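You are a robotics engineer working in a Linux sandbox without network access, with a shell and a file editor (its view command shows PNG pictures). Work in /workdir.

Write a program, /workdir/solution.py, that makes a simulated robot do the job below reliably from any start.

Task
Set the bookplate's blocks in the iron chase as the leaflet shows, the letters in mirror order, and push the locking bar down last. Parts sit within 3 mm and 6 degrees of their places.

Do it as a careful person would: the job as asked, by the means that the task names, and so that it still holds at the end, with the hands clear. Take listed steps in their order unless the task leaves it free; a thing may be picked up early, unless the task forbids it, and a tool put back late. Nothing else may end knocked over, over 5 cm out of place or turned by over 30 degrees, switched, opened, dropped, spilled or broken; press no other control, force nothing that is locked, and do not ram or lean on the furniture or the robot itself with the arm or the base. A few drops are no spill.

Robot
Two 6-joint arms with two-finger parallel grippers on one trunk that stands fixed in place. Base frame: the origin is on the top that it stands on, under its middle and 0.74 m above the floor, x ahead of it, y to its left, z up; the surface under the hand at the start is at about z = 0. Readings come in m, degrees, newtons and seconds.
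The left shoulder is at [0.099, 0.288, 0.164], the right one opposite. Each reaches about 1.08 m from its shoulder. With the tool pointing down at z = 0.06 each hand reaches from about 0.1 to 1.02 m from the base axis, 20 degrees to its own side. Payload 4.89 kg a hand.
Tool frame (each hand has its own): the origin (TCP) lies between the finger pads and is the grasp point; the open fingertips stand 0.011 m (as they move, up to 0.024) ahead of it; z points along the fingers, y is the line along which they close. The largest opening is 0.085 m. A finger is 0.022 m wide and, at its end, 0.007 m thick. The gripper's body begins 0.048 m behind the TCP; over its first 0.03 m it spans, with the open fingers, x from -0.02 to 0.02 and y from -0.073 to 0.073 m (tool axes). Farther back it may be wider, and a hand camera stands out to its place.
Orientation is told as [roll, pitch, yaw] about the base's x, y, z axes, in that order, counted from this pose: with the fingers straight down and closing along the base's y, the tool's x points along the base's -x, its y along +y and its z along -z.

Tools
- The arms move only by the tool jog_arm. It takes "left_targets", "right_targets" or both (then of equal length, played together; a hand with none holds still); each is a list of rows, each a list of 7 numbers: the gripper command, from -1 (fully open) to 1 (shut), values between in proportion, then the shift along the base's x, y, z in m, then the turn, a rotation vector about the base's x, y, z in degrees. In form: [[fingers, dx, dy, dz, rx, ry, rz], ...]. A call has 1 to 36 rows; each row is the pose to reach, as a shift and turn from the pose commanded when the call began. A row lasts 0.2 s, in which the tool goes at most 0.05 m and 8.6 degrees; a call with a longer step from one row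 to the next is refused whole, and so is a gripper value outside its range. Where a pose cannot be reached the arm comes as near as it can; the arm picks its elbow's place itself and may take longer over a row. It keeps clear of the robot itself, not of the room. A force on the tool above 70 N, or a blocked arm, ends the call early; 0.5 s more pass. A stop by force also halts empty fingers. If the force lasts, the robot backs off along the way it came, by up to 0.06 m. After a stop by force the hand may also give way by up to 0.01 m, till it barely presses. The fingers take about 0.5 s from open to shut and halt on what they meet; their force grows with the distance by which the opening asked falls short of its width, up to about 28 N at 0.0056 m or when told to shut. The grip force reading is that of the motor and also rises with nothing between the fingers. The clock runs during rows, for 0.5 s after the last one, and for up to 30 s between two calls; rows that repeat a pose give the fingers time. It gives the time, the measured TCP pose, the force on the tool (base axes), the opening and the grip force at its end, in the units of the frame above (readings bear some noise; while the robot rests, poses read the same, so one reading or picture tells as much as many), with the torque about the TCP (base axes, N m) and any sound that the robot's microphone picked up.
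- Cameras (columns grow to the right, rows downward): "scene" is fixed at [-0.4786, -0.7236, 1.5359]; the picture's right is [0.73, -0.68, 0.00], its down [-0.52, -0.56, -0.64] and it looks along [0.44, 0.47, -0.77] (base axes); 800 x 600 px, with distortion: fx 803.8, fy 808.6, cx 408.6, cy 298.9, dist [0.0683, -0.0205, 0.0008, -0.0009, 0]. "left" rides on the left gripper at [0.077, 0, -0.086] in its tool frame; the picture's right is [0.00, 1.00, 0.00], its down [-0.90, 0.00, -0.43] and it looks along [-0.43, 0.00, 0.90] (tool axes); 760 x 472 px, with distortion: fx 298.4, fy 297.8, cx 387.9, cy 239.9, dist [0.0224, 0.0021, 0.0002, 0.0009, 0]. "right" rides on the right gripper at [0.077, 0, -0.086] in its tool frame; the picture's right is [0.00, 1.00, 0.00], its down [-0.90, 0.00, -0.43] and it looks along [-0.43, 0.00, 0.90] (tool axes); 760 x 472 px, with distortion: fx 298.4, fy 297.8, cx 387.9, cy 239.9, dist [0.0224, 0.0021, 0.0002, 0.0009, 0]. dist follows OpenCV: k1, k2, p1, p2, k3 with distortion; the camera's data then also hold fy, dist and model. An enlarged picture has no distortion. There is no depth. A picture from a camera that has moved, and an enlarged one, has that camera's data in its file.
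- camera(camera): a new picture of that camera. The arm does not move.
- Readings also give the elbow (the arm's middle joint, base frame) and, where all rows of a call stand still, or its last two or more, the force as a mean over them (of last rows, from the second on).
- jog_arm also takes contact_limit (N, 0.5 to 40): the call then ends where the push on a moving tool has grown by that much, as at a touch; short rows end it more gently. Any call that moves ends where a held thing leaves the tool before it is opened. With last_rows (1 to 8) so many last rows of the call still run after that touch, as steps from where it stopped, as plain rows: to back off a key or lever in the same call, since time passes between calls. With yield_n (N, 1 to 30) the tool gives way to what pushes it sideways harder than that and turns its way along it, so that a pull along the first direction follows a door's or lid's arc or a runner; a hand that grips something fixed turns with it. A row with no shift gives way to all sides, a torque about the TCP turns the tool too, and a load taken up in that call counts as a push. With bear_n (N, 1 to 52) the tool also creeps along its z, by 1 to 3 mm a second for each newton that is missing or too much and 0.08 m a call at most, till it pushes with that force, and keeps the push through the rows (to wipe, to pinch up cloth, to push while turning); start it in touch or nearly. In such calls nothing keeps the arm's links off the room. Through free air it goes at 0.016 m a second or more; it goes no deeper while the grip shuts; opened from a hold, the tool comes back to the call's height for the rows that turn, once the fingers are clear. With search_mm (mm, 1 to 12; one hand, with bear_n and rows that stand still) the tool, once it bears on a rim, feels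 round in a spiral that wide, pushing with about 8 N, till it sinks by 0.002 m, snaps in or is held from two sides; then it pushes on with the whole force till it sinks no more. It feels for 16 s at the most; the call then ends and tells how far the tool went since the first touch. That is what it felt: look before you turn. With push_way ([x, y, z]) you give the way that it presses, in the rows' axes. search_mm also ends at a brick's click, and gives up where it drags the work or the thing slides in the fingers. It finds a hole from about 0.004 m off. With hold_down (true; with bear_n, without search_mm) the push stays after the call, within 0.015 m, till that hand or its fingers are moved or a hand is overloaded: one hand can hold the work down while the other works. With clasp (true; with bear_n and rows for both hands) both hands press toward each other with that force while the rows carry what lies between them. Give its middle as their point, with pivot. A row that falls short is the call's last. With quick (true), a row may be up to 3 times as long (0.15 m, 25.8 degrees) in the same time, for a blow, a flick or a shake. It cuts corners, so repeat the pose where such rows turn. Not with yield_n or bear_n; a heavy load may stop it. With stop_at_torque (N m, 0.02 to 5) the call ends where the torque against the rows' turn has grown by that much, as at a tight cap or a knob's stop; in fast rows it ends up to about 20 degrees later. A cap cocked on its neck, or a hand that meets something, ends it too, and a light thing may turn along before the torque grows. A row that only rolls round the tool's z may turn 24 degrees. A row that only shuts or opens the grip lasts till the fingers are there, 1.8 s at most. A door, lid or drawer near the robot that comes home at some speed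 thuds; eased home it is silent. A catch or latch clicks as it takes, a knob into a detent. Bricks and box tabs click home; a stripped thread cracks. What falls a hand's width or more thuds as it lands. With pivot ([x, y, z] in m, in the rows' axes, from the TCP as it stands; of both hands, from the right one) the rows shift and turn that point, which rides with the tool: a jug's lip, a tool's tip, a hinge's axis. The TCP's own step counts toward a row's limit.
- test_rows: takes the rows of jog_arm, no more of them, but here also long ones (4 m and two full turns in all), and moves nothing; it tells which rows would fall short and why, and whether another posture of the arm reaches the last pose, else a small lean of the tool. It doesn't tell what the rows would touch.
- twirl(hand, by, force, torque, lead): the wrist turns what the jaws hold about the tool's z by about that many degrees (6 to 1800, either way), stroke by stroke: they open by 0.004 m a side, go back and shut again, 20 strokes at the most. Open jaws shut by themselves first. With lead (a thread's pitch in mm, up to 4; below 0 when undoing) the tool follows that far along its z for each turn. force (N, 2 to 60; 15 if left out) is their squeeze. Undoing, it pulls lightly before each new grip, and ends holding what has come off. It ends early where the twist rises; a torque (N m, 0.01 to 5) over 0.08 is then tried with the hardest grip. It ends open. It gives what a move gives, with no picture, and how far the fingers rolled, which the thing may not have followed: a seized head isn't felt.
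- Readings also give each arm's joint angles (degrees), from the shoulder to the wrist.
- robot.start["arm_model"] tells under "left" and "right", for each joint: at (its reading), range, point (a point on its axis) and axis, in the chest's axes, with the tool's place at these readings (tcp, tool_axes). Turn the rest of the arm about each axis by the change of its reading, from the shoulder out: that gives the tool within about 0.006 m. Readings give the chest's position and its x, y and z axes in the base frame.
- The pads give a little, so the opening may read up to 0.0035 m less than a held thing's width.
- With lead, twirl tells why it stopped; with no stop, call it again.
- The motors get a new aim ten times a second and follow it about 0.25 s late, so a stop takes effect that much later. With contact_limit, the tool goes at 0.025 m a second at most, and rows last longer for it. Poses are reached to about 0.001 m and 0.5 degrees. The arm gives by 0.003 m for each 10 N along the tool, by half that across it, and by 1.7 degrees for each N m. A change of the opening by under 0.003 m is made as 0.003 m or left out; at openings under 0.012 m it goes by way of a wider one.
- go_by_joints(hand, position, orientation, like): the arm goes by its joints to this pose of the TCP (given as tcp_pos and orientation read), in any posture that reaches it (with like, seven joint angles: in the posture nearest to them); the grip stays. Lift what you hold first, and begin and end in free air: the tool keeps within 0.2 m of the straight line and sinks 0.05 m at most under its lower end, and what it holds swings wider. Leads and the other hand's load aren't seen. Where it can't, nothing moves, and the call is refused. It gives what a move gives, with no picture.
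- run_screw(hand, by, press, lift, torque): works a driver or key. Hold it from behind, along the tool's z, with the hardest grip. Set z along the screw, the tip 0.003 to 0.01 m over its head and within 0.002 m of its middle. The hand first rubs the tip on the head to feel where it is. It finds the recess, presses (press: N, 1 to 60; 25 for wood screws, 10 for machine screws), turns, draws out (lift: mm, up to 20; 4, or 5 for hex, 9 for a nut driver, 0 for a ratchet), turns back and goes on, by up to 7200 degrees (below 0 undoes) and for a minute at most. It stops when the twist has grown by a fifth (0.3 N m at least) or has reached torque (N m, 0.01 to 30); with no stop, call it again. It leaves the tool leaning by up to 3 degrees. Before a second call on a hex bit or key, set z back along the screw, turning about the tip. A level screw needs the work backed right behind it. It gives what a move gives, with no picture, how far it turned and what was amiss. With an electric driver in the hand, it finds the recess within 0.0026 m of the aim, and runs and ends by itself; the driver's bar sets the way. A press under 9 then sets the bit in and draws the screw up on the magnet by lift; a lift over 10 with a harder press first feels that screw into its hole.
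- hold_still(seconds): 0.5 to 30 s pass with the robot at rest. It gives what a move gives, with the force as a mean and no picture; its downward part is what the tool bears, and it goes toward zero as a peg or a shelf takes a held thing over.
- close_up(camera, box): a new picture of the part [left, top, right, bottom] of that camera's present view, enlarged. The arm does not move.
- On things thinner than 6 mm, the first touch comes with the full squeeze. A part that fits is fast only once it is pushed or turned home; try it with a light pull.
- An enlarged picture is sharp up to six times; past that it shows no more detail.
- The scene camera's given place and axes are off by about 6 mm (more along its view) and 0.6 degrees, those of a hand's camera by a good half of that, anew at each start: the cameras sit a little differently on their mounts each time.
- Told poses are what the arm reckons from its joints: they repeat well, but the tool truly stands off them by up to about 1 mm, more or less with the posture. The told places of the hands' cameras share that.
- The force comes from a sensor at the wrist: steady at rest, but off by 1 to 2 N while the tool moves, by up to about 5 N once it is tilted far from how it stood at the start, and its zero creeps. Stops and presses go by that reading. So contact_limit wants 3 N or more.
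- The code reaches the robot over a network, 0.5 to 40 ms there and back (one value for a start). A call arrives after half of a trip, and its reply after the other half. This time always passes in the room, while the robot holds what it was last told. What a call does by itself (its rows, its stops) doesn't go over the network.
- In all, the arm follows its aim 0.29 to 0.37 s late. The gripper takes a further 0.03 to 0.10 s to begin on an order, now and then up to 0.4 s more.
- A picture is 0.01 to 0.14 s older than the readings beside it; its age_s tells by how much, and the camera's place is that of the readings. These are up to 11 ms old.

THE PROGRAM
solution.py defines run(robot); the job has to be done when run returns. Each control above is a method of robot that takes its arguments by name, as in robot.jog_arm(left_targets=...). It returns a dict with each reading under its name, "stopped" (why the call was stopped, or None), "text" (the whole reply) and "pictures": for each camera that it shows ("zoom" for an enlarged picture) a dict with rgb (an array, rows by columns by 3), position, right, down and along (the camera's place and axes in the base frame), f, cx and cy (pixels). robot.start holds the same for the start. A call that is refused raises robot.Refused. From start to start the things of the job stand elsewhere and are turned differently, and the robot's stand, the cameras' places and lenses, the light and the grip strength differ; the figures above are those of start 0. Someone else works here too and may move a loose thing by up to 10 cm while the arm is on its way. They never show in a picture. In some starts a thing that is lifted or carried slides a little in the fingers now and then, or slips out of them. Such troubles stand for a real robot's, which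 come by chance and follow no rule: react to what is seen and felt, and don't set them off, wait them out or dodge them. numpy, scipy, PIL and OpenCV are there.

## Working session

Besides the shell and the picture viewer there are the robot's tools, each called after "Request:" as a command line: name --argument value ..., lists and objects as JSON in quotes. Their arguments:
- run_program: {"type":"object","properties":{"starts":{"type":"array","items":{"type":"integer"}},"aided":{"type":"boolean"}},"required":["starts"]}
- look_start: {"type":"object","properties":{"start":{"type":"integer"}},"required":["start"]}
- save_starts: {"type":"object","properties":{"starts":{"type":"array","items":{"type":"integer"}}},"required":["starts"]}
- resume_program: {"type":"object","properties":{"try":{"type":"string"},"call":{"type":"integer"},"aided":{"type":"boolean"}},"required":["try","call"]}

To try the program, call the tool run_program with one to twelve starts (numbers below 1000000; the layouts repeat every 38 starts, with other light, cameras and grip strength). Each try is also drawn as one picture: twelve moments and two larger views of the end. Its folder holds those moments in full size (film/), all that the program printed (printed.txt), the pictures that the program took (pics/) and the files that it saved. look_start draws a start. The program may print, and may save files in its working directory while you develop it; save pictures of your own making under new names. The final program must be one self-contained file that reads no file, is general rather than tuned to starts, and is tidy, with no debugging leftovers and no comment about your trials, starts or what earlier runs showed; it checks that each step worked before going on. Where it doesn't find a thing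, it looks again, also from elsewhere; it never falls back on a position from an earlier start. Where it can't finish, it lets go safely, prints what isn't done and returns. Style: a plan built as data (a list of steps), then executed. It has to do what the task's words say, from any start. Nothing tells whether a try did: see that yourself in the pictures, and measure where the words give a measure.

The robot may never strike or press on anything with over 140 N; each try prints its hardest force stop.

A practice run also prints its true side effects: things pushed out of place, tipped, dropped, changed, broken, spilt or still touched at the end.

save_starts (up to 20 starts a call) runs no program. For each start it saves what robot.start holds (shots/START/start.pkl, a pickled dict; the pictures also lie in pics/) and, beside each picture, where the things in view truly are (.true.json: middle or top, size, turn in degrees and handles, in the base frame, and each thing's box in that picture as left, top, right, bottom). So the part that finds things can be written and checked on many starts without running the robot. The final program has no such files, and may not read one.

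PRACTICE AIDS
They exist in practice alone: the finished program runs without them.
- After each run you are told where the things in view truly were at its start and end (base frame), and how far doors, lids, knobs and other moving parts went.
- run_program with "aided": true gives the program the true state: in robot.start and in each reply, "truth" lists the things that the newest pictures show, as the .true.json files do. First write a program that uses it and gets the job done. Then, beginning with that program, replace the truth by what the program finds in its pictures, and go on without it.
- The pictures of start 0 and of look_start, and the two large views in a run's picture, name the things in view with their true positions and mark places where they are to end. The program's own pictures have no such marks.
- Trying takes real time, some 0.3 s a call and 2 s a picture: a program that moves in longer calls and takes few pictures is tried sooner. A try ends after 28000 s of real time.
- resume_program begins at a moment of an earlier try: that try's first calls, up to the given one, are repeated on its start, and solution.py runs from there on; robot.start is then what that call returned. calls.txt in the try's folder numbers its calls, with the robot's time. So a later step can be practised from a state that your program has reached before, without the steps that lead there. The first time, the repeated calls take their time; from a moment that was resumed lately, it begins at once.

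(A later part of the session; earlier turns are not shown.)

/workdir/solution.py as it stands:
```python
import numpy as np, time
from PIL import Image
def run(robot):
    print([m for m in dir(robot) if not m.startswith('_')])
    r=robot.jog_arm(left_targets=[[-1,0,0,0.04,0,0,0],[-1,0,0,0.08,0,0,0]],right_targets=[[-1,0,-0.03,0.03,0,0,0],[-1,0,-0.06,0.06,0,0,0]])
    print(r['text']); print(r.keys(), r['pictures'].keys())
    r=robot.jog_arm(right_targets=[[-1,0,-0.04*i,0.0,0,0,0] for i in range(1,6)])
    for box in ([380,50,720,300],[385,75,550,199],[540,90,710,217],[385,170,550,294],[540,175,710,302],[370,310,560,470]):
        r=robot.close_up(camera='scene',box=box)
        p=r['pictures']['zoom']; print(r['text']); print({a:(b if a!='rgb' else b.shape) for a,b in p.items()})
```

Request:
run_program --starts '[1]' --aided true

```text
start 1: the program ran to its end; ended at 3 s after 8 calls; force stops 0; side effects: none; picture: runs/004_start1/film.png
truly, at the start (base frame, m): iron chase middle [0.295, -0.055, 0.009], turned -99.0 degrees; letter e block middle [0.346, 0.226, 0.02], turned 101.0 degrees; letter x block middle [0.36, 0.275, 0.02], turned -179.0 degrees; blank space block middle [0.127, 0.102, 0.01], turned 155.0 degrees; letter l block middle [0.144, 0.271, 0.012], turned -153.0 degrees; letter i block middle [0.464, 0.194, 0.006], turned 16.0 degrees; letter b block middle [0.424, 0.153, 0.02], turned -130.0 degrees; letter r block middle [0.287, 0.088, 0.02], turned -165.0 degrees; letter i block middle [0.265, 0.299, 0.006], turned -171.0 degrees; letter s block middle [0.443, 0.301, 0.008], turned -117.0 degrees; fern block middle [0.347, -0.3, 0.02], turned -85.0 degrees; flower block middle [0.367, -0.216, 0.02],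 turned 166.0 degrees; flower block middle [0.393, -0.411, 0.018], turned -133.0 degrees; spacing strip middle [0.28, -0.3, 0.015], turned -92.0 degrees; locking bar middle [0.178, -0.295, 0.02], turned 90.0 degrees; bookplate leaflet middle [0.592, -0.108, 0.133], turned -88.0 degrees
truly, at the end (base frame, m): iron chase middle [0.295, -0.055, 0.009], turned -99.0 degrees; letter e block middle [0.346, 0.226, 0.02], turned 101.0 degrees; letter x block middle [0.36, 0.275, 0.02], turned -179.0 degrees; blank space block middle [0.127, 0.102, 0.01], turned 155.0 degrees; letter l block middle [0.144, 0.271, 0.012], turned -153.0 degrees; letter i block middle [0.464, 0.194, 0.006], turned 16.0 degrees; letter b block middle [0.424, 0.153, 0.02], turned -130.0 degrees; letter r block middle [0.287, 0.088, 0.02], turned -165.0 degrees; letter i block middle [0.265, 0.299, 0.006], turned -171.0 degrees; letter s block middle [0.443, 0.301, 0.008], turned -117.0 degrees; fern block middle [0.347, -0.3, 0.02], turned -85.0 degrees; flower block middle [0.367, -0.216, 0.02], turned 166.0 degrees; flower block middle [0.393, -0.411, 0.018], turned -133.0 degrees; spacing strip middle [0.28, -0.3, 0.015], turned -92.0 degrees; locking bar middle [0.178, -0.295, 0.02], turned 90.0 degrees; block board middle [0.335, -0.3, 0.004], turned -90.0 degrees
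ts allow a turn about the tool's z of: [170.0, -170.0]
chest position: [0.0002, -0.0001, 0.1641]
chest axes: [[1.0, 0.0, 0.0], [0.0, 1.0, 0.0], [0.0, 0.0, 1.0]]
dict_keys(['stopped', 'text', 'time', 'left_tcp_pos', 'left_orientation', 'left_wrist_force', 'left_torque', 'left_finger_gap', 'left_grip_force', 'left_joint angles', 'left_elbow', 'right_tcp_pos', 'right_orientation', 'right_wrist_force', 'right_torque', 'right_finger_gap', 'right_grip_force', 'right_joint angles', 'right_elbow', "left joints allow a turn about the tool's z of", "right joints allow a turn about the tool's z of", 'chest position', 'chest axes', 'truth', 'pictures']) dict_keys([])
2.37 times; it has an f, cx and cy of its own
{'position': array([-0.1208, -0.0616,  1.0581]), 'right': array([ 0.1946, -0.9809,  0.    ]), 'down': array([-0.8658, -0.1718, -0.47  ]), 'along': array([ 0.461 ,  0.0915, -0.8826]), 'f': 1890.0, 'cx': 67.7, 'cy': 591.1, 'age_s': 0.05, 'rgb': (602, 800, 3)}
4.86 times; it has an f, cx and cy of its own
{'position': array([-0.1208, -0.0616,  1.0581]), 'right': array([ 0.1946, -0.9809,  0.    ]), 'down': array([-0.8658, -0.1718, -0.47  ]), 'along': array([ 0.461 ,  0.0915, -0.8826]), 'f': 3873.0, 'cx': 114.4, 'cy': 1079.8, 'age_s': 0.023, 'rgb': (602, 800, 3)}
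4.76 times; it has an f, cx and cy of its own
{'position': array([-0.1208, -0.0616,  1.0581]), 'right': array([ 0.1946, -0.9809,  0.    ]), 'down': array([-0.8658, -0.1718, -0.47  ]), 'along': array([ 0.461 ,  0.0915, -0.8826]), 'f': 3794.6, 'cx': -622.8, 'cy': 984.9, 'age_s': 0.053, 'rgb': (602, 800, 3)}
4.86 times; it has an f, cx and cy of its own
{'position': array([-0.1208, -0.0616,  1.0581]), 'right': array([ 0.1946, -0.9809,  0.    ]), 'down': array([-0.8658, -0.1718, -0.47  ]), 'along': array([ 0.461 ,  0.0915, -0.8826]), 'f': 3869.2, 'cx': 114.6, 'cy': 623.1, 'age_s': 0.026, 'rgb': (602, 800, 3)}
4.76 times; it has an f, cx and cy of its own
{'position': array([-0.1208, -0.0616,  1.0581]), 'right': array([ 0.1946, -0.9809,  0.    ]), 'down': array([-0.8658, -0.1718, -0.47  ]), 'along': array([ 0.461 ,  0.0915, -0.8826]), 'f': 3796.5, 'cx': -624.3, 'cy': 586.0, 'age_s': 0.023, 'rgb': (602, 800, 3)}
3.80 times; it has an f, cx and cy of its own
{'position': array([-0.1208, -0.0616,  1.0581]), 'right': array([ 0.1946, -0.9809,  0.    ]), 'down': array([-0.8658, -0.1718, -0.47  ]), 'along': array([ 0.461 ,  0.0915, -0.8826]), 'f': 3025.5, 'cx': 186.4, 'cy': -41.9, 'age_s': 0.03, 'rgb': (602, 800, 3)}
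```

```bash
cd /workdir; ls -R runs/004_start1; cat runs/004_start1/calls.txt; head -40 runs/004_start1/printed.txt
```

```text
runs/004_start1:
calls.txt
film
film.png
pics
printed.txt
solution.py

runs/004_start1/film:
00_0s.png
01_0s.png
02_0s.png
03_0s.png
04_0s.png
05_0s.png
06_3s.png
07_3s.png
08_3s.png
09_3s.png
10_3s.png
11_3s.png

runs/004_start1/pics:
000_left.json
000_left.png
000_right.json
000_right.png
000_scene.json
000_scene.png
003_zoom.json
003_zoom.png
004_zoom.json
004_zoom.png
005_zoom.json
005_zoom.png
006_zoom.json
006_zoom.png
007_zoom.json
007_zoom.png
008_zoom.json
008_zoom.png
1 1.0 s jog_arm
2 2.8 s jog_arm
3 2.8 s close_up
4 2.8 s close_up
5 2.9 s close_up
6 2.9 s close_up
7 2.9 s close_up
8 3.0 s close_up
['Refused', 'start']
time: 1.0
left_tcp_pos: [0.6245, 0.2708, 0.3279]
left_orientation: [0.0, -0.1, 0.0]
left_wrist_force: [-0.3, -0.3, -0.1]
left_torque: [0.04, -0.05, -0.01]
left_finger_gap: 0.0853
left_grip_force: 0.0
left_joint angles: [1.5, 10.3, 0.0, 81.5, 91.9, 90.0, 1.5]
left_elbow: [0.136, 0.4109, 0.582]
right_tcp_pos: [0.5739, -0.2994, 0.3268]
right_orientation: [0.2, -0.1, 0.0]
right_wrist_force: [0.3, 0.4, 0.0]
right_torque: [-0.05, 0.08, -0.03]
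right_finger_gap: 0.0853
right_grip_force: 0.0
right_joint angles: [-1.6, 2.5, 0.0, 90.4, 93.0, 89.8, -1.6]
right_elbow: [0.079, -0.4141, 0.5888]
left joints allow a turn about the tool's z of: [170.0, -170.0]
right joints allow a turn about the tool's z of: [170.0, -170.0]
chest position: [0.0002, -0.0001, 0.1641]
chest axes: [[1.0, 0.0, 0.0], [0.0, 1.0, 0.0], [0.0, 0.0, 1.0]]
dict_keys(['stopped', 'text', 'time', 'left_tcp_pos', 'left_orientation', 'left_wrist_force', 'left_torque', 'left_finger_gap', 'left_grip_force', 'left_joint angles', 'left_elbow', 'right_tcp_pos', 'right_orientation', 'right_wrist_force', 'right_torque', 'right_finger_gap', 'right_grip_force', 'right_joint angles', 'right_elbow', "left joints allow a turn about the tool's z of", "right joints allow a turn about the tool's z of", 'chest position', 'chest axes', 'truth', 'pictures']) dict_keys([])
2.37 times; it has an f, cx and cy of its own
{'position': array([-0.1208, -0.0616,  1.0581]), 'right': array([ 0.1946, -0.9809,  0.    ]), 'down': array([-0.8658, -0.1718, -0.47  ]), 'along': array([ 0.461 ,  0.0915, -0.8826]), 'f': 1890.0, 'cx': 67.7, 'cy': 591.1, 'age_s': 0.05, 'rgb': (602, 800, 3)}
4.86 times; it has an f, cx and cy of its own
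{'position': array([-0.1208, -0.0616,  1.0581]), 'right': array([ 0.1946, -0.9809,  0.    ]), 'down': array([-0.8658, -0.1718, -0.47  ]), 'along': array([ 0.461 ,  0.0915, -0.8826]), 'f': 3873.0, 'cx': 114.4, 'cy': 1079.8, 'age_s': 0.023, 'rgb': (602, 800, 3)}
4.76 times; it has an f, cx and cy of its own
{'position': array([-0.1208, -0.0616,  1.0581]), 'right': array([ 0.1946, -0.9809,  0.    ]), 'down': array([-0.8658, -0.1718, -0.47  ]), 'along': array([ 0.461 ,  0.0915, -0.8826]), 'f': 3794.6, 'cx': -622.8, 'cy': 984.9, 'age_s': 0.053, 'rgb': (602, 800, 3)}
4.86 times; it has an f, cx and cy of its own
{'position': array([-0.1208, -0.0616,  1.0581]), 'right': array([ 0.1946, -0.9809,  0.    ]), 'down': array([-0.8658, -0.1718, -0.47  ]), 'along': array([ 0.461 ,  0.0915, -0.8826]), 'f': 3869.2, 'cx': 114.6, 'cy': 623.1, 'age_s': 0.026, 'rgb': (602, 800, 3)}
4.76 times; it has an f, cx and cy of its own
{'position': array([-0.1208, -0.0616,  1.0581]), 'right': array([ 0.1946, -0.9809,  0.    ]), 'down': array([-0.8658, -0.1718, -0.47  ]), 'along': array([ 0.461 ,  0.0915, -0.8826]), 'f': 3796.5, 'cx': -624.3, 'cy': 586.0, 'age_s': 0.023, 'rgb': (602, 800, 3)}
3.80 times; it has an f, cx and cy of its own
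{'position': array([-0.1208, -0.0616,  1.0581]), 'right': array([ 0.1946, -0.9809,  0.    ]), 'down': array([-0.8658, -0.1718, -0.47  ]), 'along': array([ 0.461 ,  0.0915, -0.8826]), 'f': 3025.5, 'cx': 186.4, 'cy': -41.9, 'age_s': 0.03, 'rgb': (602, 800, 3)}
```

View /workdir/runs/004_start1/pics/003_zoom.png

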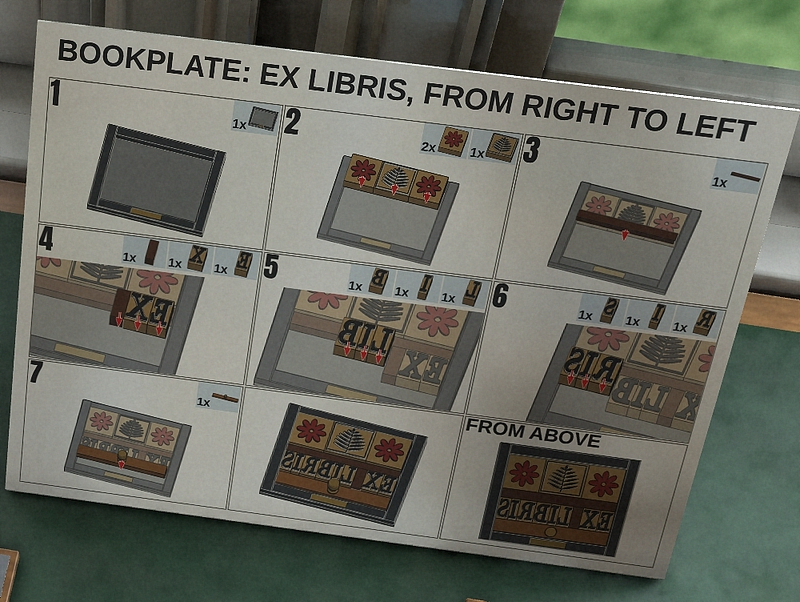

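View /workdir/runs/004_start1/pics/006_zoom.png

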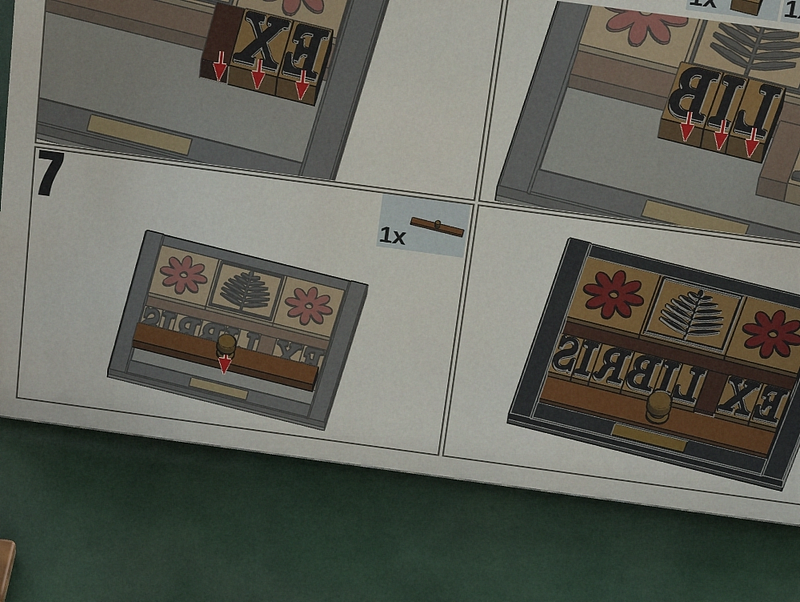

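View /workdir/runs/004_start1/pics/007_zoom.png

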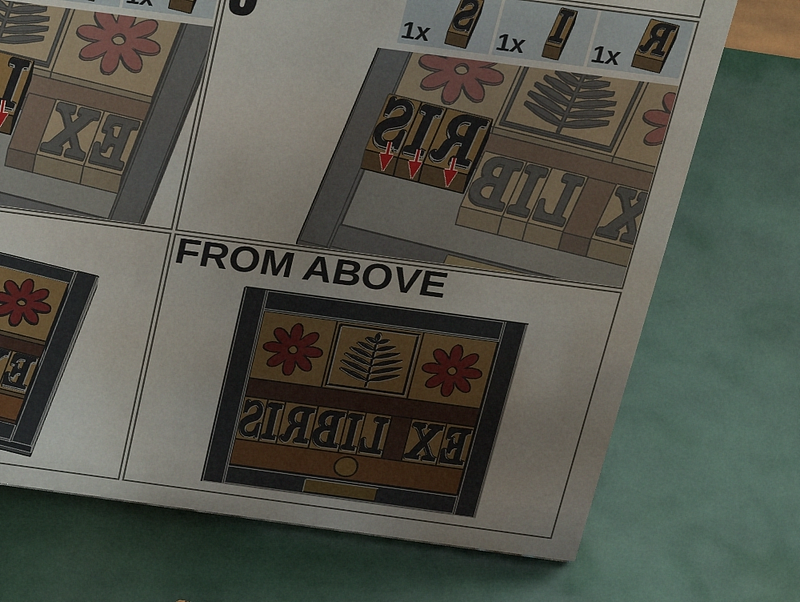

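View /workdir/runs/004_start1/pics/008_zoom.png

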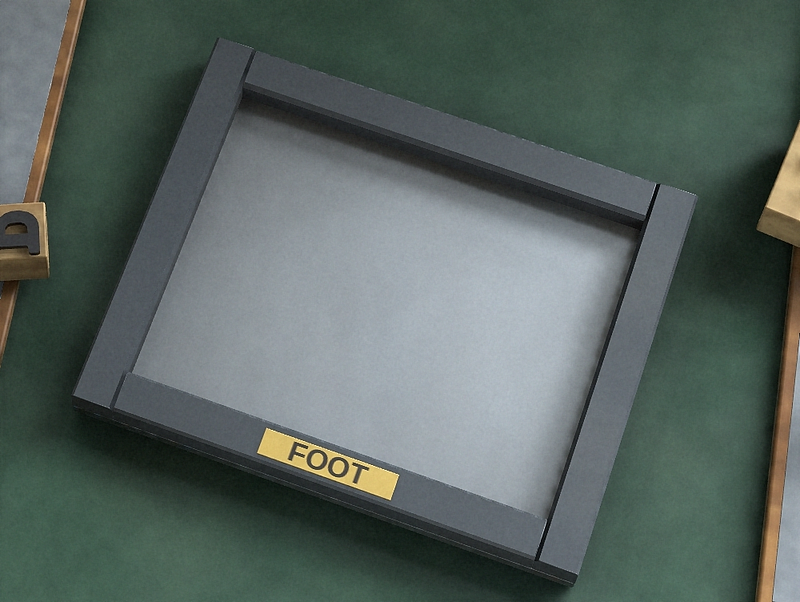

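View /workdir/runs/004_start1/film.png

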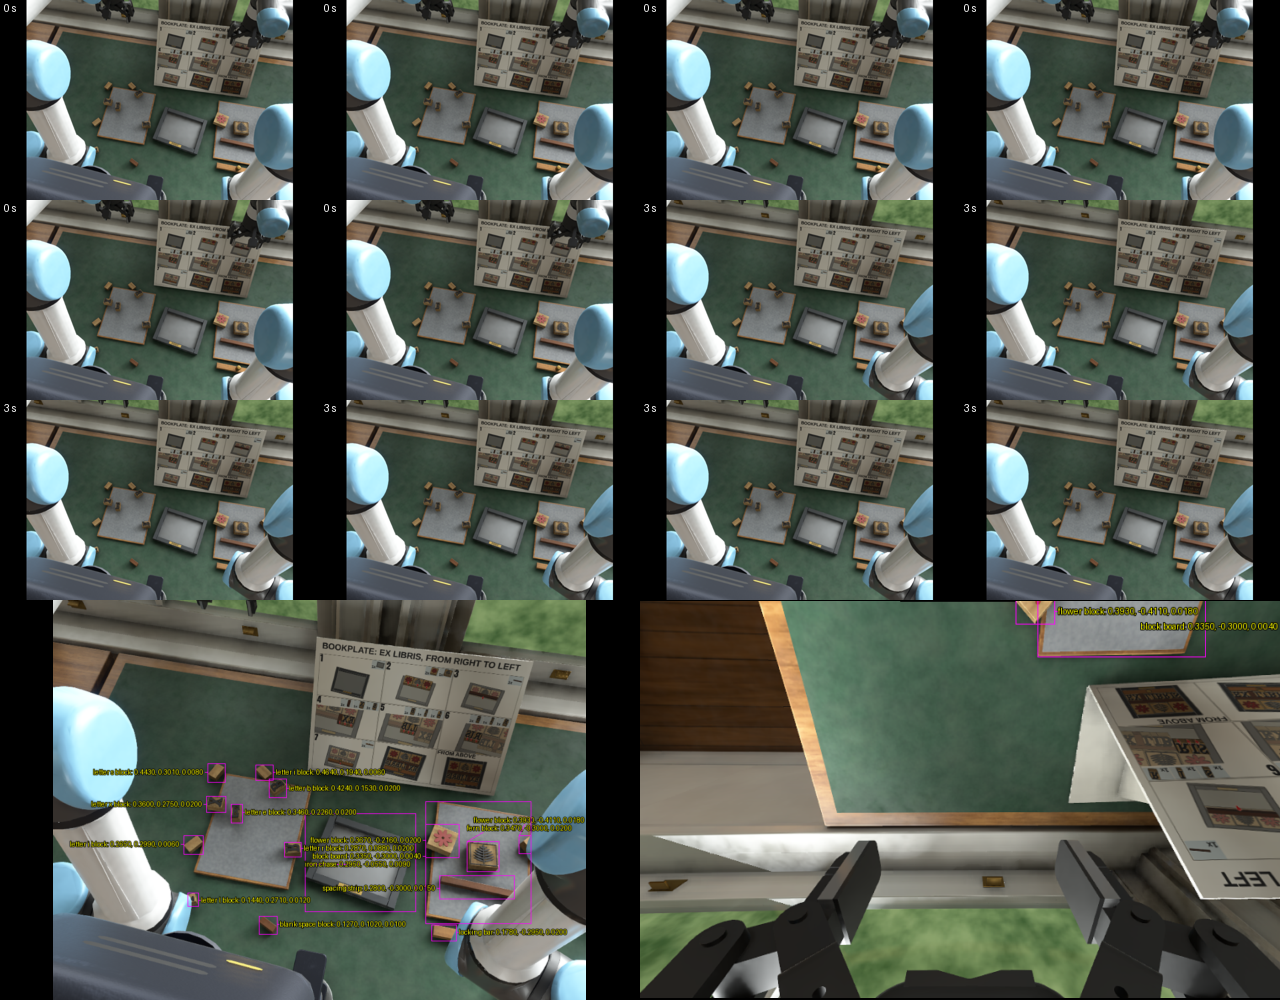

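```bash
cd /workdir; mkdir -p tmp; cat > mont.py <<'E'
import sys
from PIL import Image, ImageDraw
def mont(files,out,cols,w,labels=None):
    ims=[Image.open(f).convert('RGB') if isinstance(f,str) else Image.fromarray(f) for f in files]
    ims=[i.resize((w,int(i.height*w/i.width)),Image.LANCZOS) for i in ims]
    h=max(i.height for i in ims); rows=(len(ims)+cols-1)//cols
    M=Image.new('RGB',(cols*w,rows*h))
    d=ImageDraw.Draw(M)
    for k,i in enumerate(ims):
        M.paste(i,(k%cols*w,k//cols*h))
        d.text((k%cols*w+2,k//cols*h+2),labels[k] if labels else (files[k][-28:] if isinstance(files[k],str) else str(k)),fill=(255,255,0))
    M.save(out)
if __name__=='__main__':
    mont(sys.argv[4:],sys.argv[1],int(sys.argv[2]),int(sys.argv[3]))
E
python3 mont.py tmp/m.png 4 480 $(for s in 2 3 4 5 6 7 9 13 14 20 25 37; do echo shots/$s/pics/000_scene.png; done)
```

```text
(no output)
```

View /workdir/tmp/m.png

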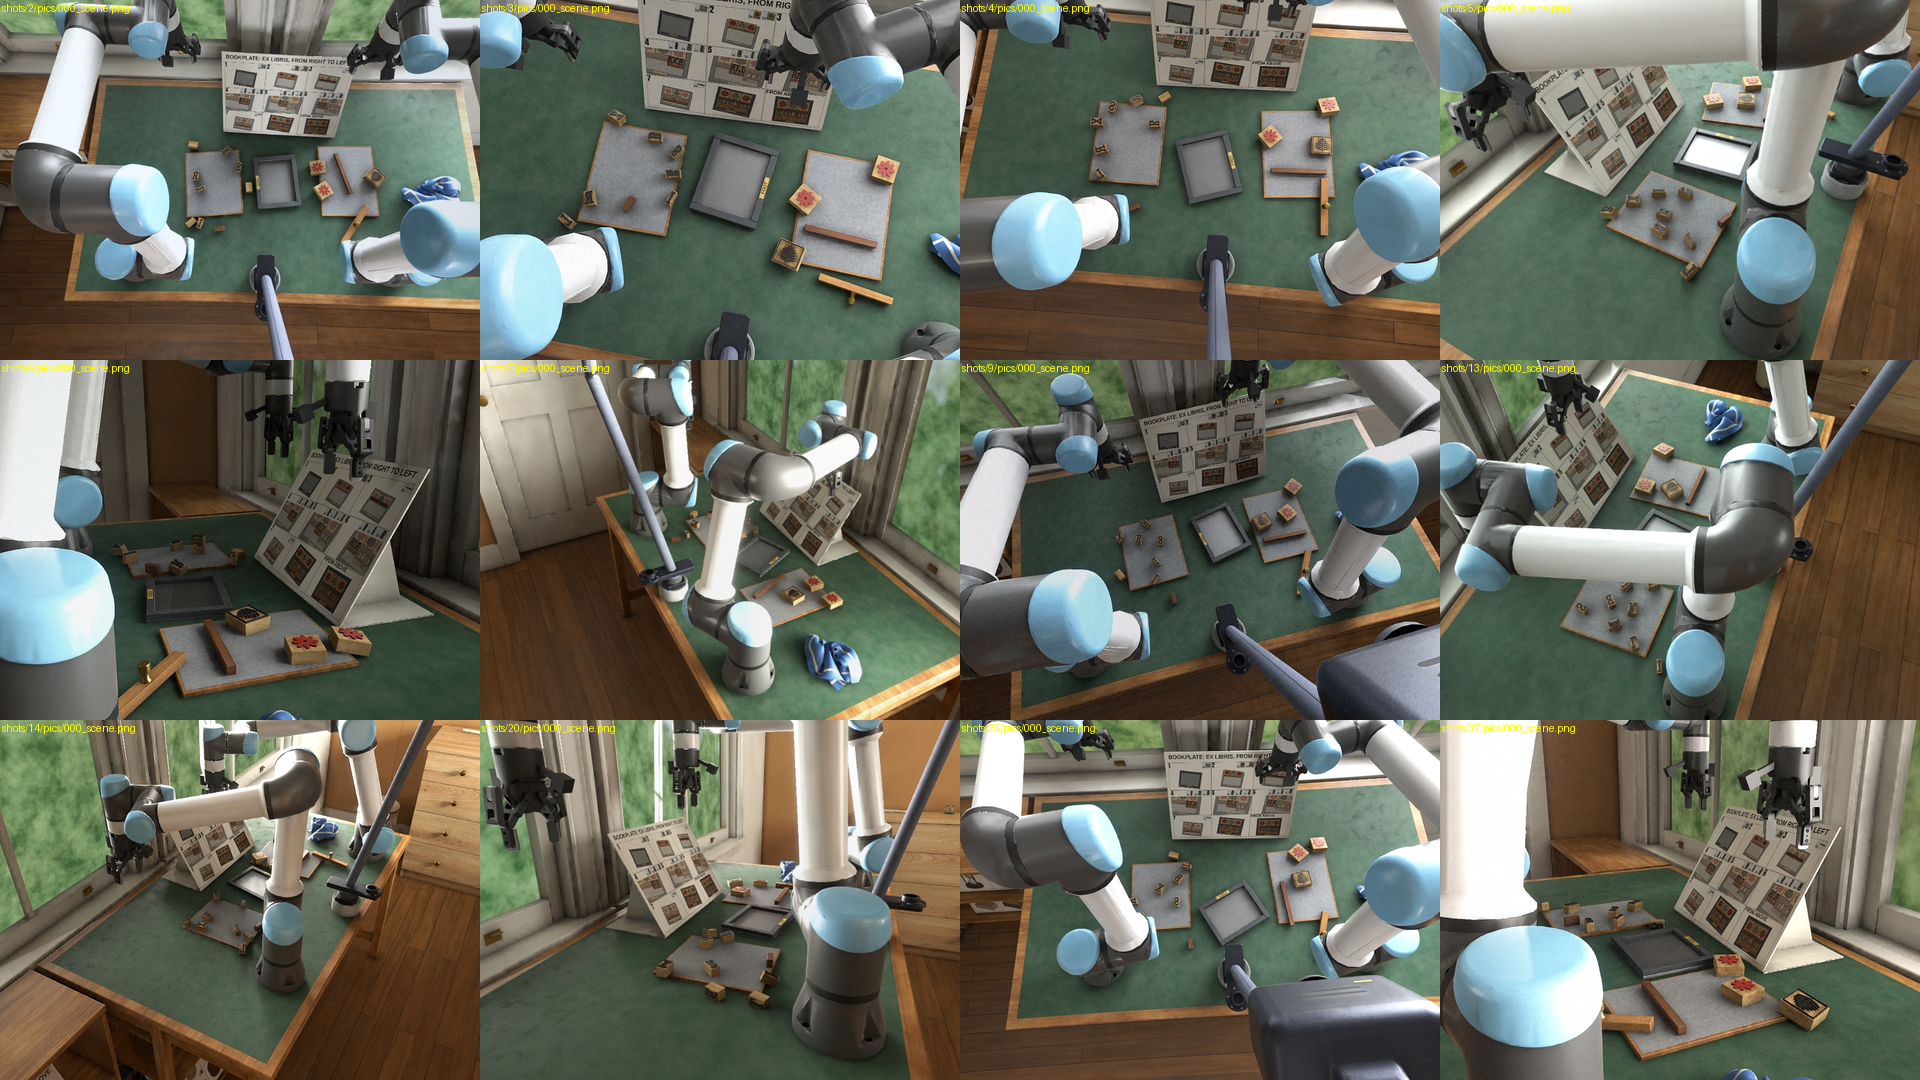

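```bash
cd /workdir; cat > lib0.py <<'E'
import numpy as np, time, math
from scipy.spatial.transform import Rotation as Rot
R0=np.diag([-1.,1.,-1.])
def rot(ax,deg): return Rot.from_euler(ax,deg,degrees=True).as_matrix()
def toolR(o): return rot('xyz',o)@R0
class Arm:
    def __init__(s,robot,name):
        s.robot=robot; s.name=name; s.g=-1.; s.read(robot.start)
    def read(s,r):
        s.r=r; s.p=np.array(r[s.name+'_tcp_pos']); s.R=toolR(r[s.name+'_orientation']); s.q=np.array(r[s.name+'_joint angles']); s.gap=r[s.name+'_finger_gap']; s.F=np.array(r[s.name+'_wrist_force'])
    def rows(s,p,R,step=0.04,turn=8.):
        d=np.array(p)-s.p; w=Rot.from_matrix(R@s.R.T).as_rotvec(degrees=True)
        n=max(1,int(math.ceil(max(np.linalg.norm(d)/step,np.linalg.norm(w)/turn))))
        return [[s.g,*(d*k/n),*(w*k/n)] for k in range(1,n+1)]
    def go(s,p,R=None,step=0.04,g=None,**kw):
        if g is not None: s.g=g
        rows=s.rows(p,s.R if R is None else R,step)
        rows=[[float(v) for v in r] for r in rows]
        r=s.robot.jog_arm(**{s.name+'_targets':rows},**kw); s.read(r); return r
    def test(s,p,R):
        rows=s.rows(p,R,10,1000)
        return s.robot.test_rows(**{s.name+'_targets':[[float(v) for v in r] for r in rows]})
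    def zoom(s,pt,z,pic):
        d=np.array(pt)-pic['position']; w=d@pic['along']
        u=pic['f']*(d@pic['right'])/w+pic['cx']; v=pic['f']*(d@pic['down'])/w+pic['cy']
        hw,hh=380/z,285/z
        return s.robot.close_up(camera=s.name,box=[int(u-hw),int(v-hh),int(u+hw),int(v+hh)])
E
cat lib0.py > solution.py; cat >> solution.py <<'E'
def run(robot):
    L=Arm(robot,'left'); R=Arm(robot,'right')
    for a,p in ((L,[0.144,0.271,0.02]),(L,[0.2,0.399,0.02]),(L,[0.25,0.3,0.02]),(R,[0.2,0.399,0.02]),(R,[0.178,-0.295,0.03]),(L,[0.178,-0.295,0.03]),(L,[0.12,0.1,0.02])):
        t=time.time(); r=a.test(p,R0); print(a.name,p,r['text'],{k:v for k,v in r.items() if k not in('text','truth')})
    L.go([0.45,0.27,0.30]); 
    L.go([0.36,0.22,0.25],toolR([0,20,0]))
    print(L.r['text'])
    r=robot.camera(camera='left'); pic=r['pictures']['left']; print(r['text'],r['truth'])
    L.zoom([0.33,0.22,0.02],2,pic)
    L.go([0.42,0.25,0.10],R0)
    r=robot.camera(camera='left'); pic=r['pictures']['left']
    for p in ([0.346, 0.226, 0.03],[0.36, 0.275, 0.03],[0.443, 0.301, 0.008],[0.464, 0.194, 0.006],[0.424, 0.153, 0.03]):
        L.zoom(p,6,pic)
    R.go([0.45,-0.27,0.30]); 
    R.go([0.34,-0.3,0.2],toolR([0,20,0]))
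    r=robot.camera(camera='right'); pic=r['pictures']['right']
    R.zoom([0.33,-0.3,0.02],2,pic)
    for p in ([0.347, -0.3, 0.03],[0.367, -0.216, 0.03],[0.178, -0.295, 0.02]):
        R.zoom(p,5,pic)
E
```

```text
(no output)
```

Request:
run_program --starts '[1]' --aided true

```text
start 1: the program ran to its end; ended at 8 s after 25 calls; force stops 0; side effects: none; picture: runs/005_start1/film.png
truly, at the start (base frame, m): iron chase middle [0.295, -0.055, 0.009], turned -99.0 degrees; letter e block middle [0.346, 0.226, 0.02], turned 101.0 degrees; letter x block middle [0.36, 0.275, 0.02], turned -179.0 degrees; blank space block middle [0.127, 0.102, 0.01], turned 155.0 degrees; letter l block middle [0.144, 0.271, 0.012], turned -153.0 degrees; letter i block middle [0.464, 0.194, 0.006], turned 16.0 degrees; letter b block middle [0.424, 0.153, 0.02], turned -130.0 degrees; letter r block middle [0.287, 0.088, 0.02], turned -165.0 degrees; letter i block middle [0.265, 0.299, 0.006], turned -171.0 degrees; letter s block middle [0.443, 0.301, 0.008], turned -117.0 degrees; fern block middle [0.347, -0.3, 0.02], turned -85.0 degrees; flower block middle [0.367, -0.216, 0.02], turned 166.0 degrees; flower block middle [0.393, -0.411, 0.018], turned -133.0 degrees; spacing strip middle [0.28, -0.3, 0.015], turned -92.0 degrees; locking bar middle [0.178, -0.295, 0.02], turned 90.0 degrees; bookplate leaflet middle [0.592, -0.108, 0.133], turned -88.0 degrees
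truly, at the end (base frame, m): iron chase middle [0.295, -0.055, 0.009], turned -99.0 degrees; letter e block middle [0.346, 0.226, 0.02], turned 101.0 degrees; letter x block middle [0.36, 0.275, 0.02], turned -179.0 degrees; blank space block middle [0.127, 0.102, 0.01], turned 155.0 degrees; letter l block middle [0.144, 0.271, 0.012], turned -153.0 degrees; letter i block middle [0.464, 0.194, 0.006], turned 16.0 degrees; letter b block middle [0.424, 0.153, 0.02], turned -130.0 degrees; letter r block middle [0.287, 0.088, 0.02], turned -165.0 degrees; letter i block middle [0.265, 0.299, 0.006], turned -171.0 degrees; letter s block middle [0.443, 0.301, 0.008], turned -117.0 degrees; fern block middle [0.347, -0.3, 0.02], turned -85.0 degrees; flower block middle [0.367, -0.216, 0.02], turned 166.0 degrees; flower block middle [0.393, -0.411, 0.018], turned -133.0 degrees; spacing strip middle [0.28, -0.3, 0.015], turned -92.0 degrees; locking bar middle [0.178, -0.295, 0.02], turned 90.0 degrees; type board middle [0.325, 0.18, 0.004], turned -90.0 degrees
587]
left joints allow a turn about the tool's z of: [180.0, -160.0]
chest position: [0.0002, -0.0001, 0.1641]
chest axes: [[1.0, 0.0, 0.0], [0.0, 1.0, 0.0], [0.0, 0.0, 1.0]]
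taken [{'name': 'iron chase', 'centre': [0.295, -0.055, 0.009], 'size': [0.19, 0.153, 0.017], 'yaw': -99.0, 'tilt': 0, 'foot_top_z': [0.0, 0.017]}, {'name': 'letter e block', 'centre': [0.346, 0.226, 0.02], 'size': [0.019, 0.034, 0.023], 'yaw': 101.0, 'tilt': 0, 'foot_top_z': [0.008, 0.031]}, {'name': 'letter x block', 'centre': [0.36, 0.275, 0.02], 'size': [0.024, 0.034, 0.023], 'yaw': -179.0, 'tilt': 0, 'foot_top_z': [0.008, 0.031]}, {'name': 'blank space block', 'centre': [0.127, 0.102, 0.01], 'size': [0.014, 0.034, 0.02], 'yaw': 155.0, 'tilt': 0, 'foot_top_z': [0.0, 0.02]}, {'name': 'letter l block', 'centre': [0.144, 0.271, 0.012], 'size': [0.018, 0.034, 0.023], 'yaw': -153.0, 'tilt': 0, 'foot_top_z': [0.0, 0.023]}, {'name': 'letter i block', 'centre': [0.464, 0.194, 0.006], 'size': [0.012, 0.034, 0.023], 'yaw': 16.0, 'tilt': 90, 'foot_top_z': [0.0, 0.012]}, {'name': 'letter b block', 'centre': [0.424, 0.153, 0.02], 'size': [0.02, 0.034, 0.023], 'yaw': -130.0, 'tilt': 0, 'foot_top_z': [0.008, 0.031]}, {'name': 'letter r block', 'centre': [0.287, 0.088, 0.02], 'size': [0.022, 0.034, 0.023], 'yaw': -165.0, 'tilt': 0, 'foot_top_z': [0.008, 0.031]}, {'name': 'letter i block', 'centre': [0.265, 0.299, 0.006], 'size': [0.012, 0.034, 0.023], 'yaw': -171.0, 'tilt': 90, 'foot_top_z': [0.0, 0.012]}, {'name': 'letter s block', 'centre': [0.443, 0.301, 0.008], 'size': [0.016, 0.034, 0.023], 'yaw': -117.0, 'tilt': 90, 'foot_top_z': [0.0, 0.016]}, {'name': 'fern block', 'centre': [0.347, -0.3, 0.02], 'size': [0.058, 0.052, 0.023], 'yaw': -85.0, 'tilt': 0, 'foot_top_z': [0.008, 0.031]}, {'name': 'flower block', 'centre': [0.367, -0.216, 0.02], 'size': [0.049, 0.052, 0.023], 'yaw': 166.0, 'tilt': 0, 'foot_top_z': [0.008, 0.031]}, {'name': 'flower block', 'centre': [0.393, -0.411, 0.018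], 'size': [0.049, 0.052, 0.023], 'yaw': -133.0, 'tilt': 10, 'foot_top_z': [0.0, 0.036]}, {'name': 'spacing strip', 'centre': [0.28, -0.3, 0.015], 'size': [0.157, 0.014, 0.014], 'yaw': -92.0, 'tilt': 0, 'foot_top_z': [0.008, 0.022]}, {'name': 'locking bar', 'centre': [0.178, -0.295, 0.02], 'size': [0.157, 0.02, 0.04], 'yaw': 90.0, 'tilt': 0, 'foot_top_z': [0.0, 0.04]}, {'name': 'bookplate leaflet', 'centre': [0.592, -0.108, 0.133], 'size': [0.42, 0.193, 0.265], 'yaw': -88.0, 'tilt': 0, 'foot_top_z': [0.0, 0.265]}]
```

```bash
cd /workdir; head -c 5000 runs/005_start1/printed.txt | cut -c1-400| head -30; ls runs/005_start1/pics; python3 mont.py tmp/m.png 3 640 runs/005_start1/pics/01[0-9]*.png
```

```text
left [0.144, 0.271, 0.02] left hand would fall short: row 1 (row 1: the arm would meet the robot's body; short by 0.1 m and 0.0 degrees; no clear posture reaches the last pose from here; it does with the tool turned by [21.0, 21.0, 0.0] degrees about the base axes) {'stopped': None, 'left hand would fall short': "row 1 (row 1: the arm would meet the robot's body; short by 0.1 m and 0.0 degrees; no
left [0.2, 0.399, 0.02] left hand would fall short: row 1 (row 1: the arm would meet the robot's body; short by 0.089 m and 0.0 degrees; no clear posture reaches the last pose from here; it does with the tool turned by [0.0, 30.0, 0.0] degrees about the base axes) {'stopped': None, 'left hand would fall short': "row 1 (row 1: the arm would meet the robot's body; short by 0.089 m and 0.0 degrees; n
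left [0.25, 0.3, 0.02] left hand would fall short: row 1 (row 1: the arm would meet the robot's body; short by 0.026 m and 0.0 degrees; no clear posture reaches the last pose from here; it does with the tool turned by [0.0, 15.0, 0.0] degrees about the base axes) {'stopped': None, 'left hand would fall short': "row 1 (row 1: the arm would meet the robot's body; short by 0.026 m and 0.0 degrees; no
right [0.2, 0.399, 0.02] right hand would fall short: row 1 (row 1: the arm would meet the other arm; short by 0.053 m and 0.0 degrees; no clear posture reaches the last pose from here; it does with the tool turned by [0.0, 30.0, 0.0] degrees about the base axes) {'stopped': None, 'right hand would fall short': 'row 1 (row 1: the arm would meet the other arm; short by 0.053 m and 0.0 degrees; no c
right [0.178, -0.295, 0.03] right hand would fall short: row 1 (row 1: the arm would meet the robot's body; short by 0.078 m and 0.0 degrees; no clear posture reaches the last pose from here; it does with the tool turned by [-30.0, 0.0, 0.0] degrees about the base axes) {'stopped': None, 'right hand would fall short': "row 1 (row 1: the arm would meet the robot's body; short by 0.078 m and 0.0 deg
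left [0.178, -0.295, 0.03] left hand would fall short: row 1 (row 1: the arm would meet the other arm; short by 0.074 m and 0.0 degrees; no clear posture reaches the last pose from here; it does with the tool turned by [0.0, 30.0, 0.0] degrees about the base axes) {'stopped': None, 'left hand would fall short': 'row 1 (row 1: the arm would meet the other arm; short by 0.074 m and 0.0 degrees; no c
left [0.12, 0.1, 0.02] every row is in reach {'stopped': None, 'every row is in reach': '', 'pictures': {}}
time: 3.1
left_tcp_pos: [0.3605, 0.2202, 0.2505]
left_orientation: [0.2, 20.0, 0.0]
left_wrist_force: [0.9, -0.8, -1.6]
left_torque: [0.12, 0.17, -0.05]
left_finger_gap: 0.0853
left_grip_force: 0.1
left_joint angles: [9.6, -9.2, 0.0, 109.8, 80.8, 87.0, 9.0]
left_elbow: [-0.0079, 0.4241, 0.5841]
right_tcp_pos: [0.5734, -0.2394, 0.2664]
right_orientation: [0.0, 0.0, 0.0]
right_wrist_force: [0.4, 0.1, 0.3]
right_torque: [0.01, 0.05, -0.03]
right_finger_gap: 0.0853
right_grip_force: 0.0
right_joint angles: [5.1, 5.9, 0.0, 95.6, 101.5, 90.0, 5.1]
right_elbow: [0.1031, -0.4091, 0.587]
left joints allow a turn about the tool's z of: [180.0, -160.0]
chest position: [0.0002, -0.0001, 0.1641]
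chest axes: [[1.0, 0.0, 0.0], [0.0, 1.0, 0.0], [0.0, 0.0, 1.0]]
taken [{'name': 'iron chase', 'centre': [0.295, -0.055, 0.009], 'size': [0.19, 0.153, 0.017], 'yaw': -99.0, 'tilt': 0, 'foot_top_z': [0.0, 0.017]}, {'name': 'letter e block', 'centre': [0.346, 0.226, 0.02], 'size': [0.019, 0.034, 0.023], 'yaw': 101.0, 'tilt': 0, 'foot_top_z': [0.008, 0.031]}, {'name': 'letter x block', 'centre': [0.36, 0.275, 0.02], 'size': [0.024, 0.034, 0.023], 'yaw': -179.0, 't
000_left.json
000_left.png
000_right.json
000_right.png
000_scene.json
000_scene.png
010_left.json
010_left.png
011_zoom.json
011_zoom.png
013_left.json
013_left.png
014_zoom.json
014_zoom.png
015_zoom.json
015_zoom.png
016_zoom.json
016_zoom.png
017_zoom.json
017_zoom.png
018_zoom.json
018_zoom.png
022_right.json
022_right.png
023_zoom.json
023_zoom.png
024_zoom.json
024_zoom.png
025_zoom.json
025_zoom.png
026_zoom.json
026_zoom.png
```

View /workdir/tmp/m.png

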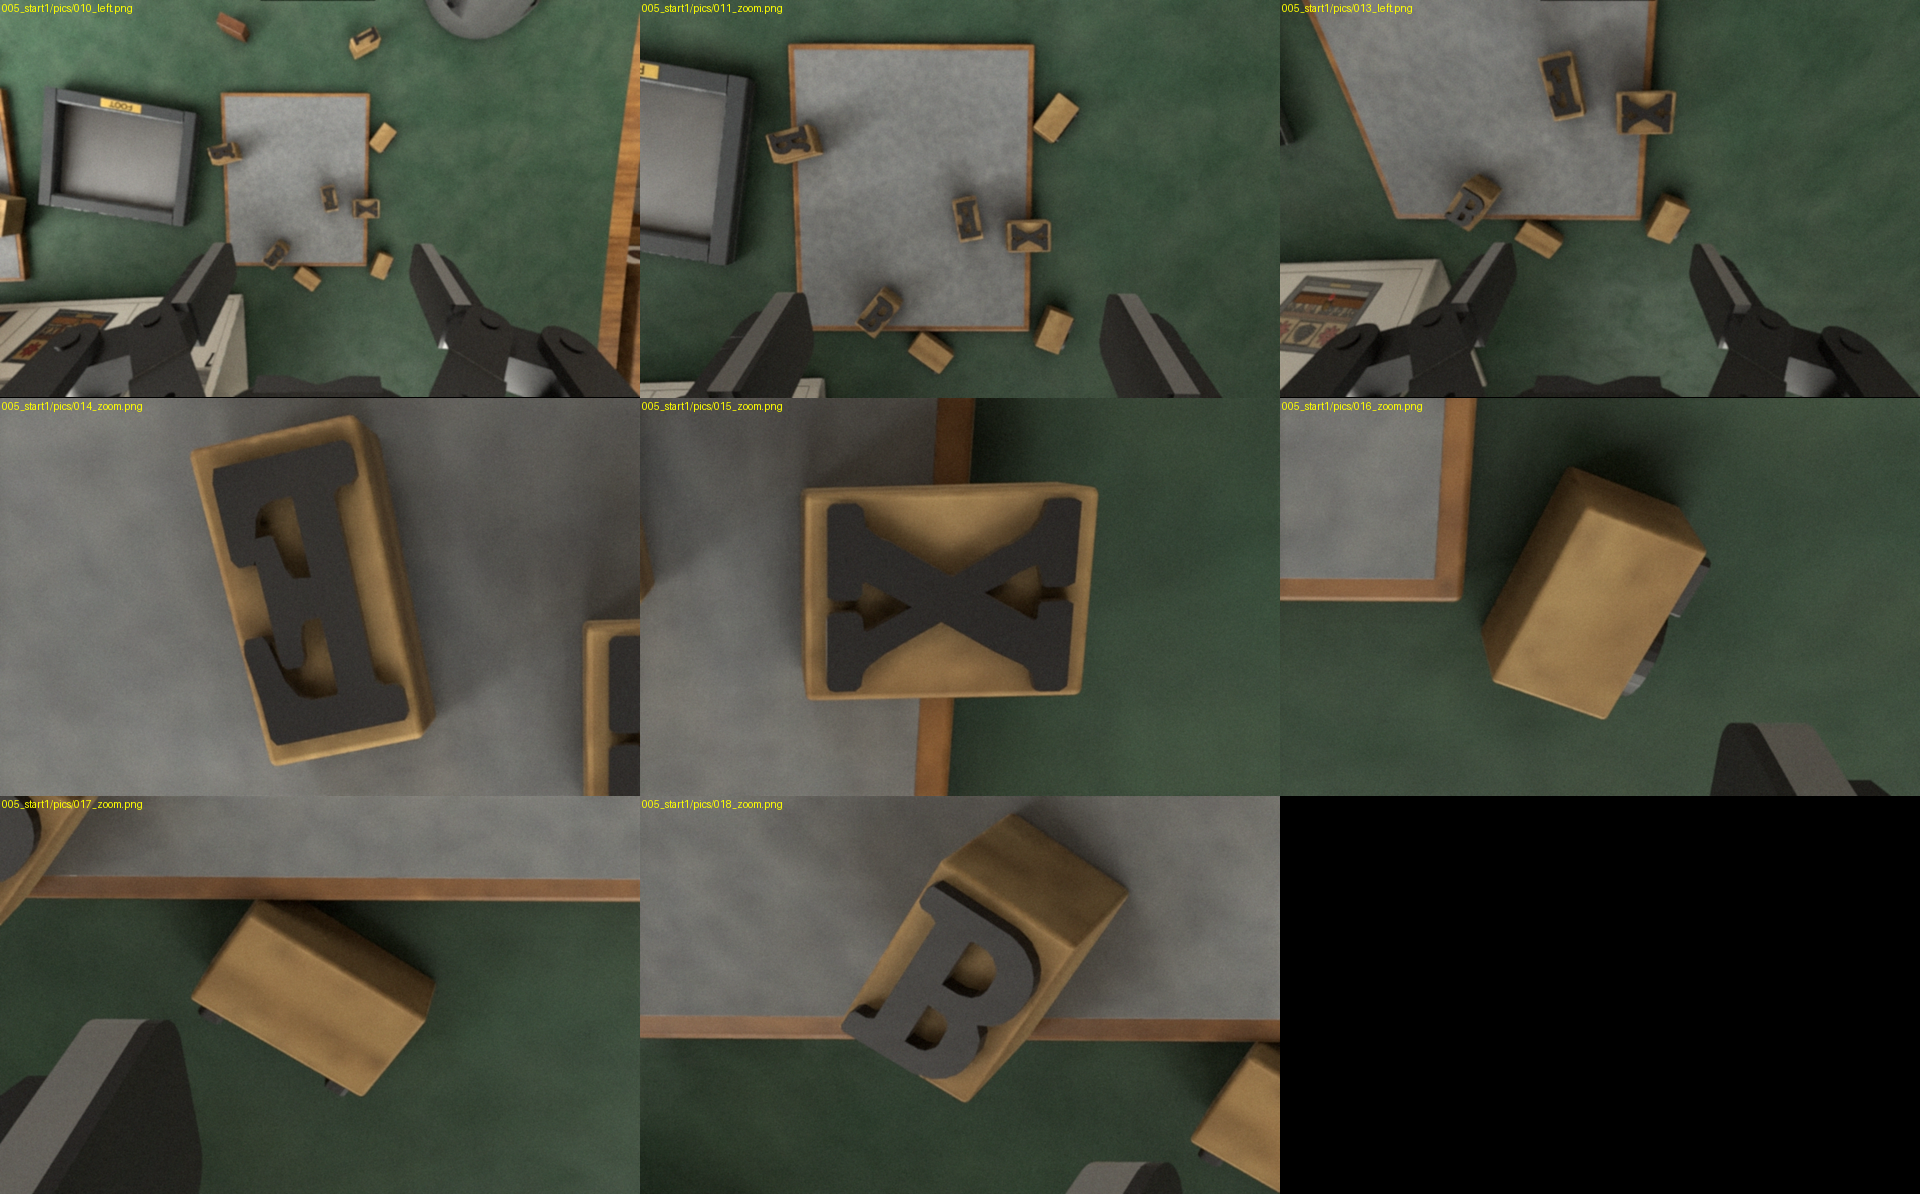

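```bash
cd /workdir; python3 mont.py tmp/m.png 3 640 runs/005_start1/pics/02[0-9]*.png; cat runs/005_start1/pics/024_zoom.json; python3 - <<'E'
import json
for s in range(0,38,3):
  for c in ('left','right'):
    try:
        j=json.load(open(f'/workdir/shots/{s}/pics/000_{c}.json')); print(s,c,j['f'],j.get('fy'),j['cx'],j['cy'],j.get('dist'),j.get('model'))
    except Exception as e: pass
E
```

```text
{"position": [0.2971, -0.3001, 0.3077], "right": [0.0004, 1.0, 0.0009], "down": [0.9951, -0.0006, 0.0983], "along": [0.0983, 0.0008, -0.9951], "f": 1235.9, "cx": 383.9, "cy": 140.6, "age_s": 0.026}0 left 298.4 297.8 387.9 239.9 [0.0224, 0.0021, 0.0002, 0.0009, 0] radial
0 right 298.4 297.8 387.9 239.9 [0.0224, 0.0021, 0.0002, 0.0009, 0] radial
3 left 298.4 297.8 387.9 239.9 [0.0224, 0.0021, 0.0002, 0.0009, 0] radial
3 right 298.4 297.8 387.9 239.9 [0.0224, 0.0021, 0.0002, 0.0009, 0] radial
6 left 298.4 297.8 387.9 239.9 [0.0224, 0.0021, 0.0002, 0.0009, 0] radial
6 right 298.4 297.8 387.9 239.9 [0.0224, 0.0021, 0.0002, 0.0009, 0] radial
9 left 298.4 297.8 387.9 239.9 [0.0224, 0.0021, 0.0002, 0.0009, 0] radial
9 right 298.4 297.8 387.9 239.9 [0.0224, 0.0021, 0.0002, 0.0009, 0] radial
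12 left 298.4 297.8 387.9 239.9 [0.0224, 0.0021, 0.0002, 0.0009, 0] radial
12 right 298.4 297.8 387.9 239.9 [0.0224, 0.0021, 0.0002, 0.0009, 0] radial
15 left 298.4 297.8 387.9 239.9 [0.0224, 0.0021, 0.0002, 0.0009, 0] radial
15 right 298.4 297.8 387.9 239.9 [0.0224, 0.0021, 0.0002, 0.0009, 0] radial
18 left 298.4 297.8 387.9 239.9 [0.0224, 0.0021, 0.0002, 0.0009, 0] radial
18 right 298.4 297.8 387.9 239.9 [0.0224, 0.0021, 0.0002, 0.0009, 0] radial
21 left 298.4 297.8 387.9 239.9 [0.0224, 0.0021, 0.0002, 0.0009, 0] radial
21 right 298.4 297.8 387.9 239.9 [0.0224, 0.0021, 0.0002, 0.0009, 0] radial
24 left 298.4 297.8 387.9 239.9 [0.0224, 0.0021, 0.0002, 0.0009, 0] radial
24 right 298.4 297.8 387.9 239.9 [0.0224, 0.0021, 0.0002, 0.0009, 0] radial
27 left 298.4 297.8 387.9 239.9 [0.0224, 0.0021, 0.0002, 0.0009, 0] radial
27 right 298.4 297.8 387.9 239.9 [0.0224, 0.0021, 0.0002, 0.0009, 0] radial
30 left 298.4 297.8 387.9 239.9 [0.0224, 0.0021, 0.0002, 0.0009, 0] radial
30 right 298.4 297.8 387.9 239.9 [0.0224, 0.0021, 0.0002, 0.0009, 0] radial
33 left 298.4 297.8 387.9 239.9 [0.0224, 0.0021, 0.0002, 0.0009, 0] radial
33 right 298.4 297.8 387.9 239.9 [0.0224, 0.0021, 0.0002, 0.0009, 0] radial
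```

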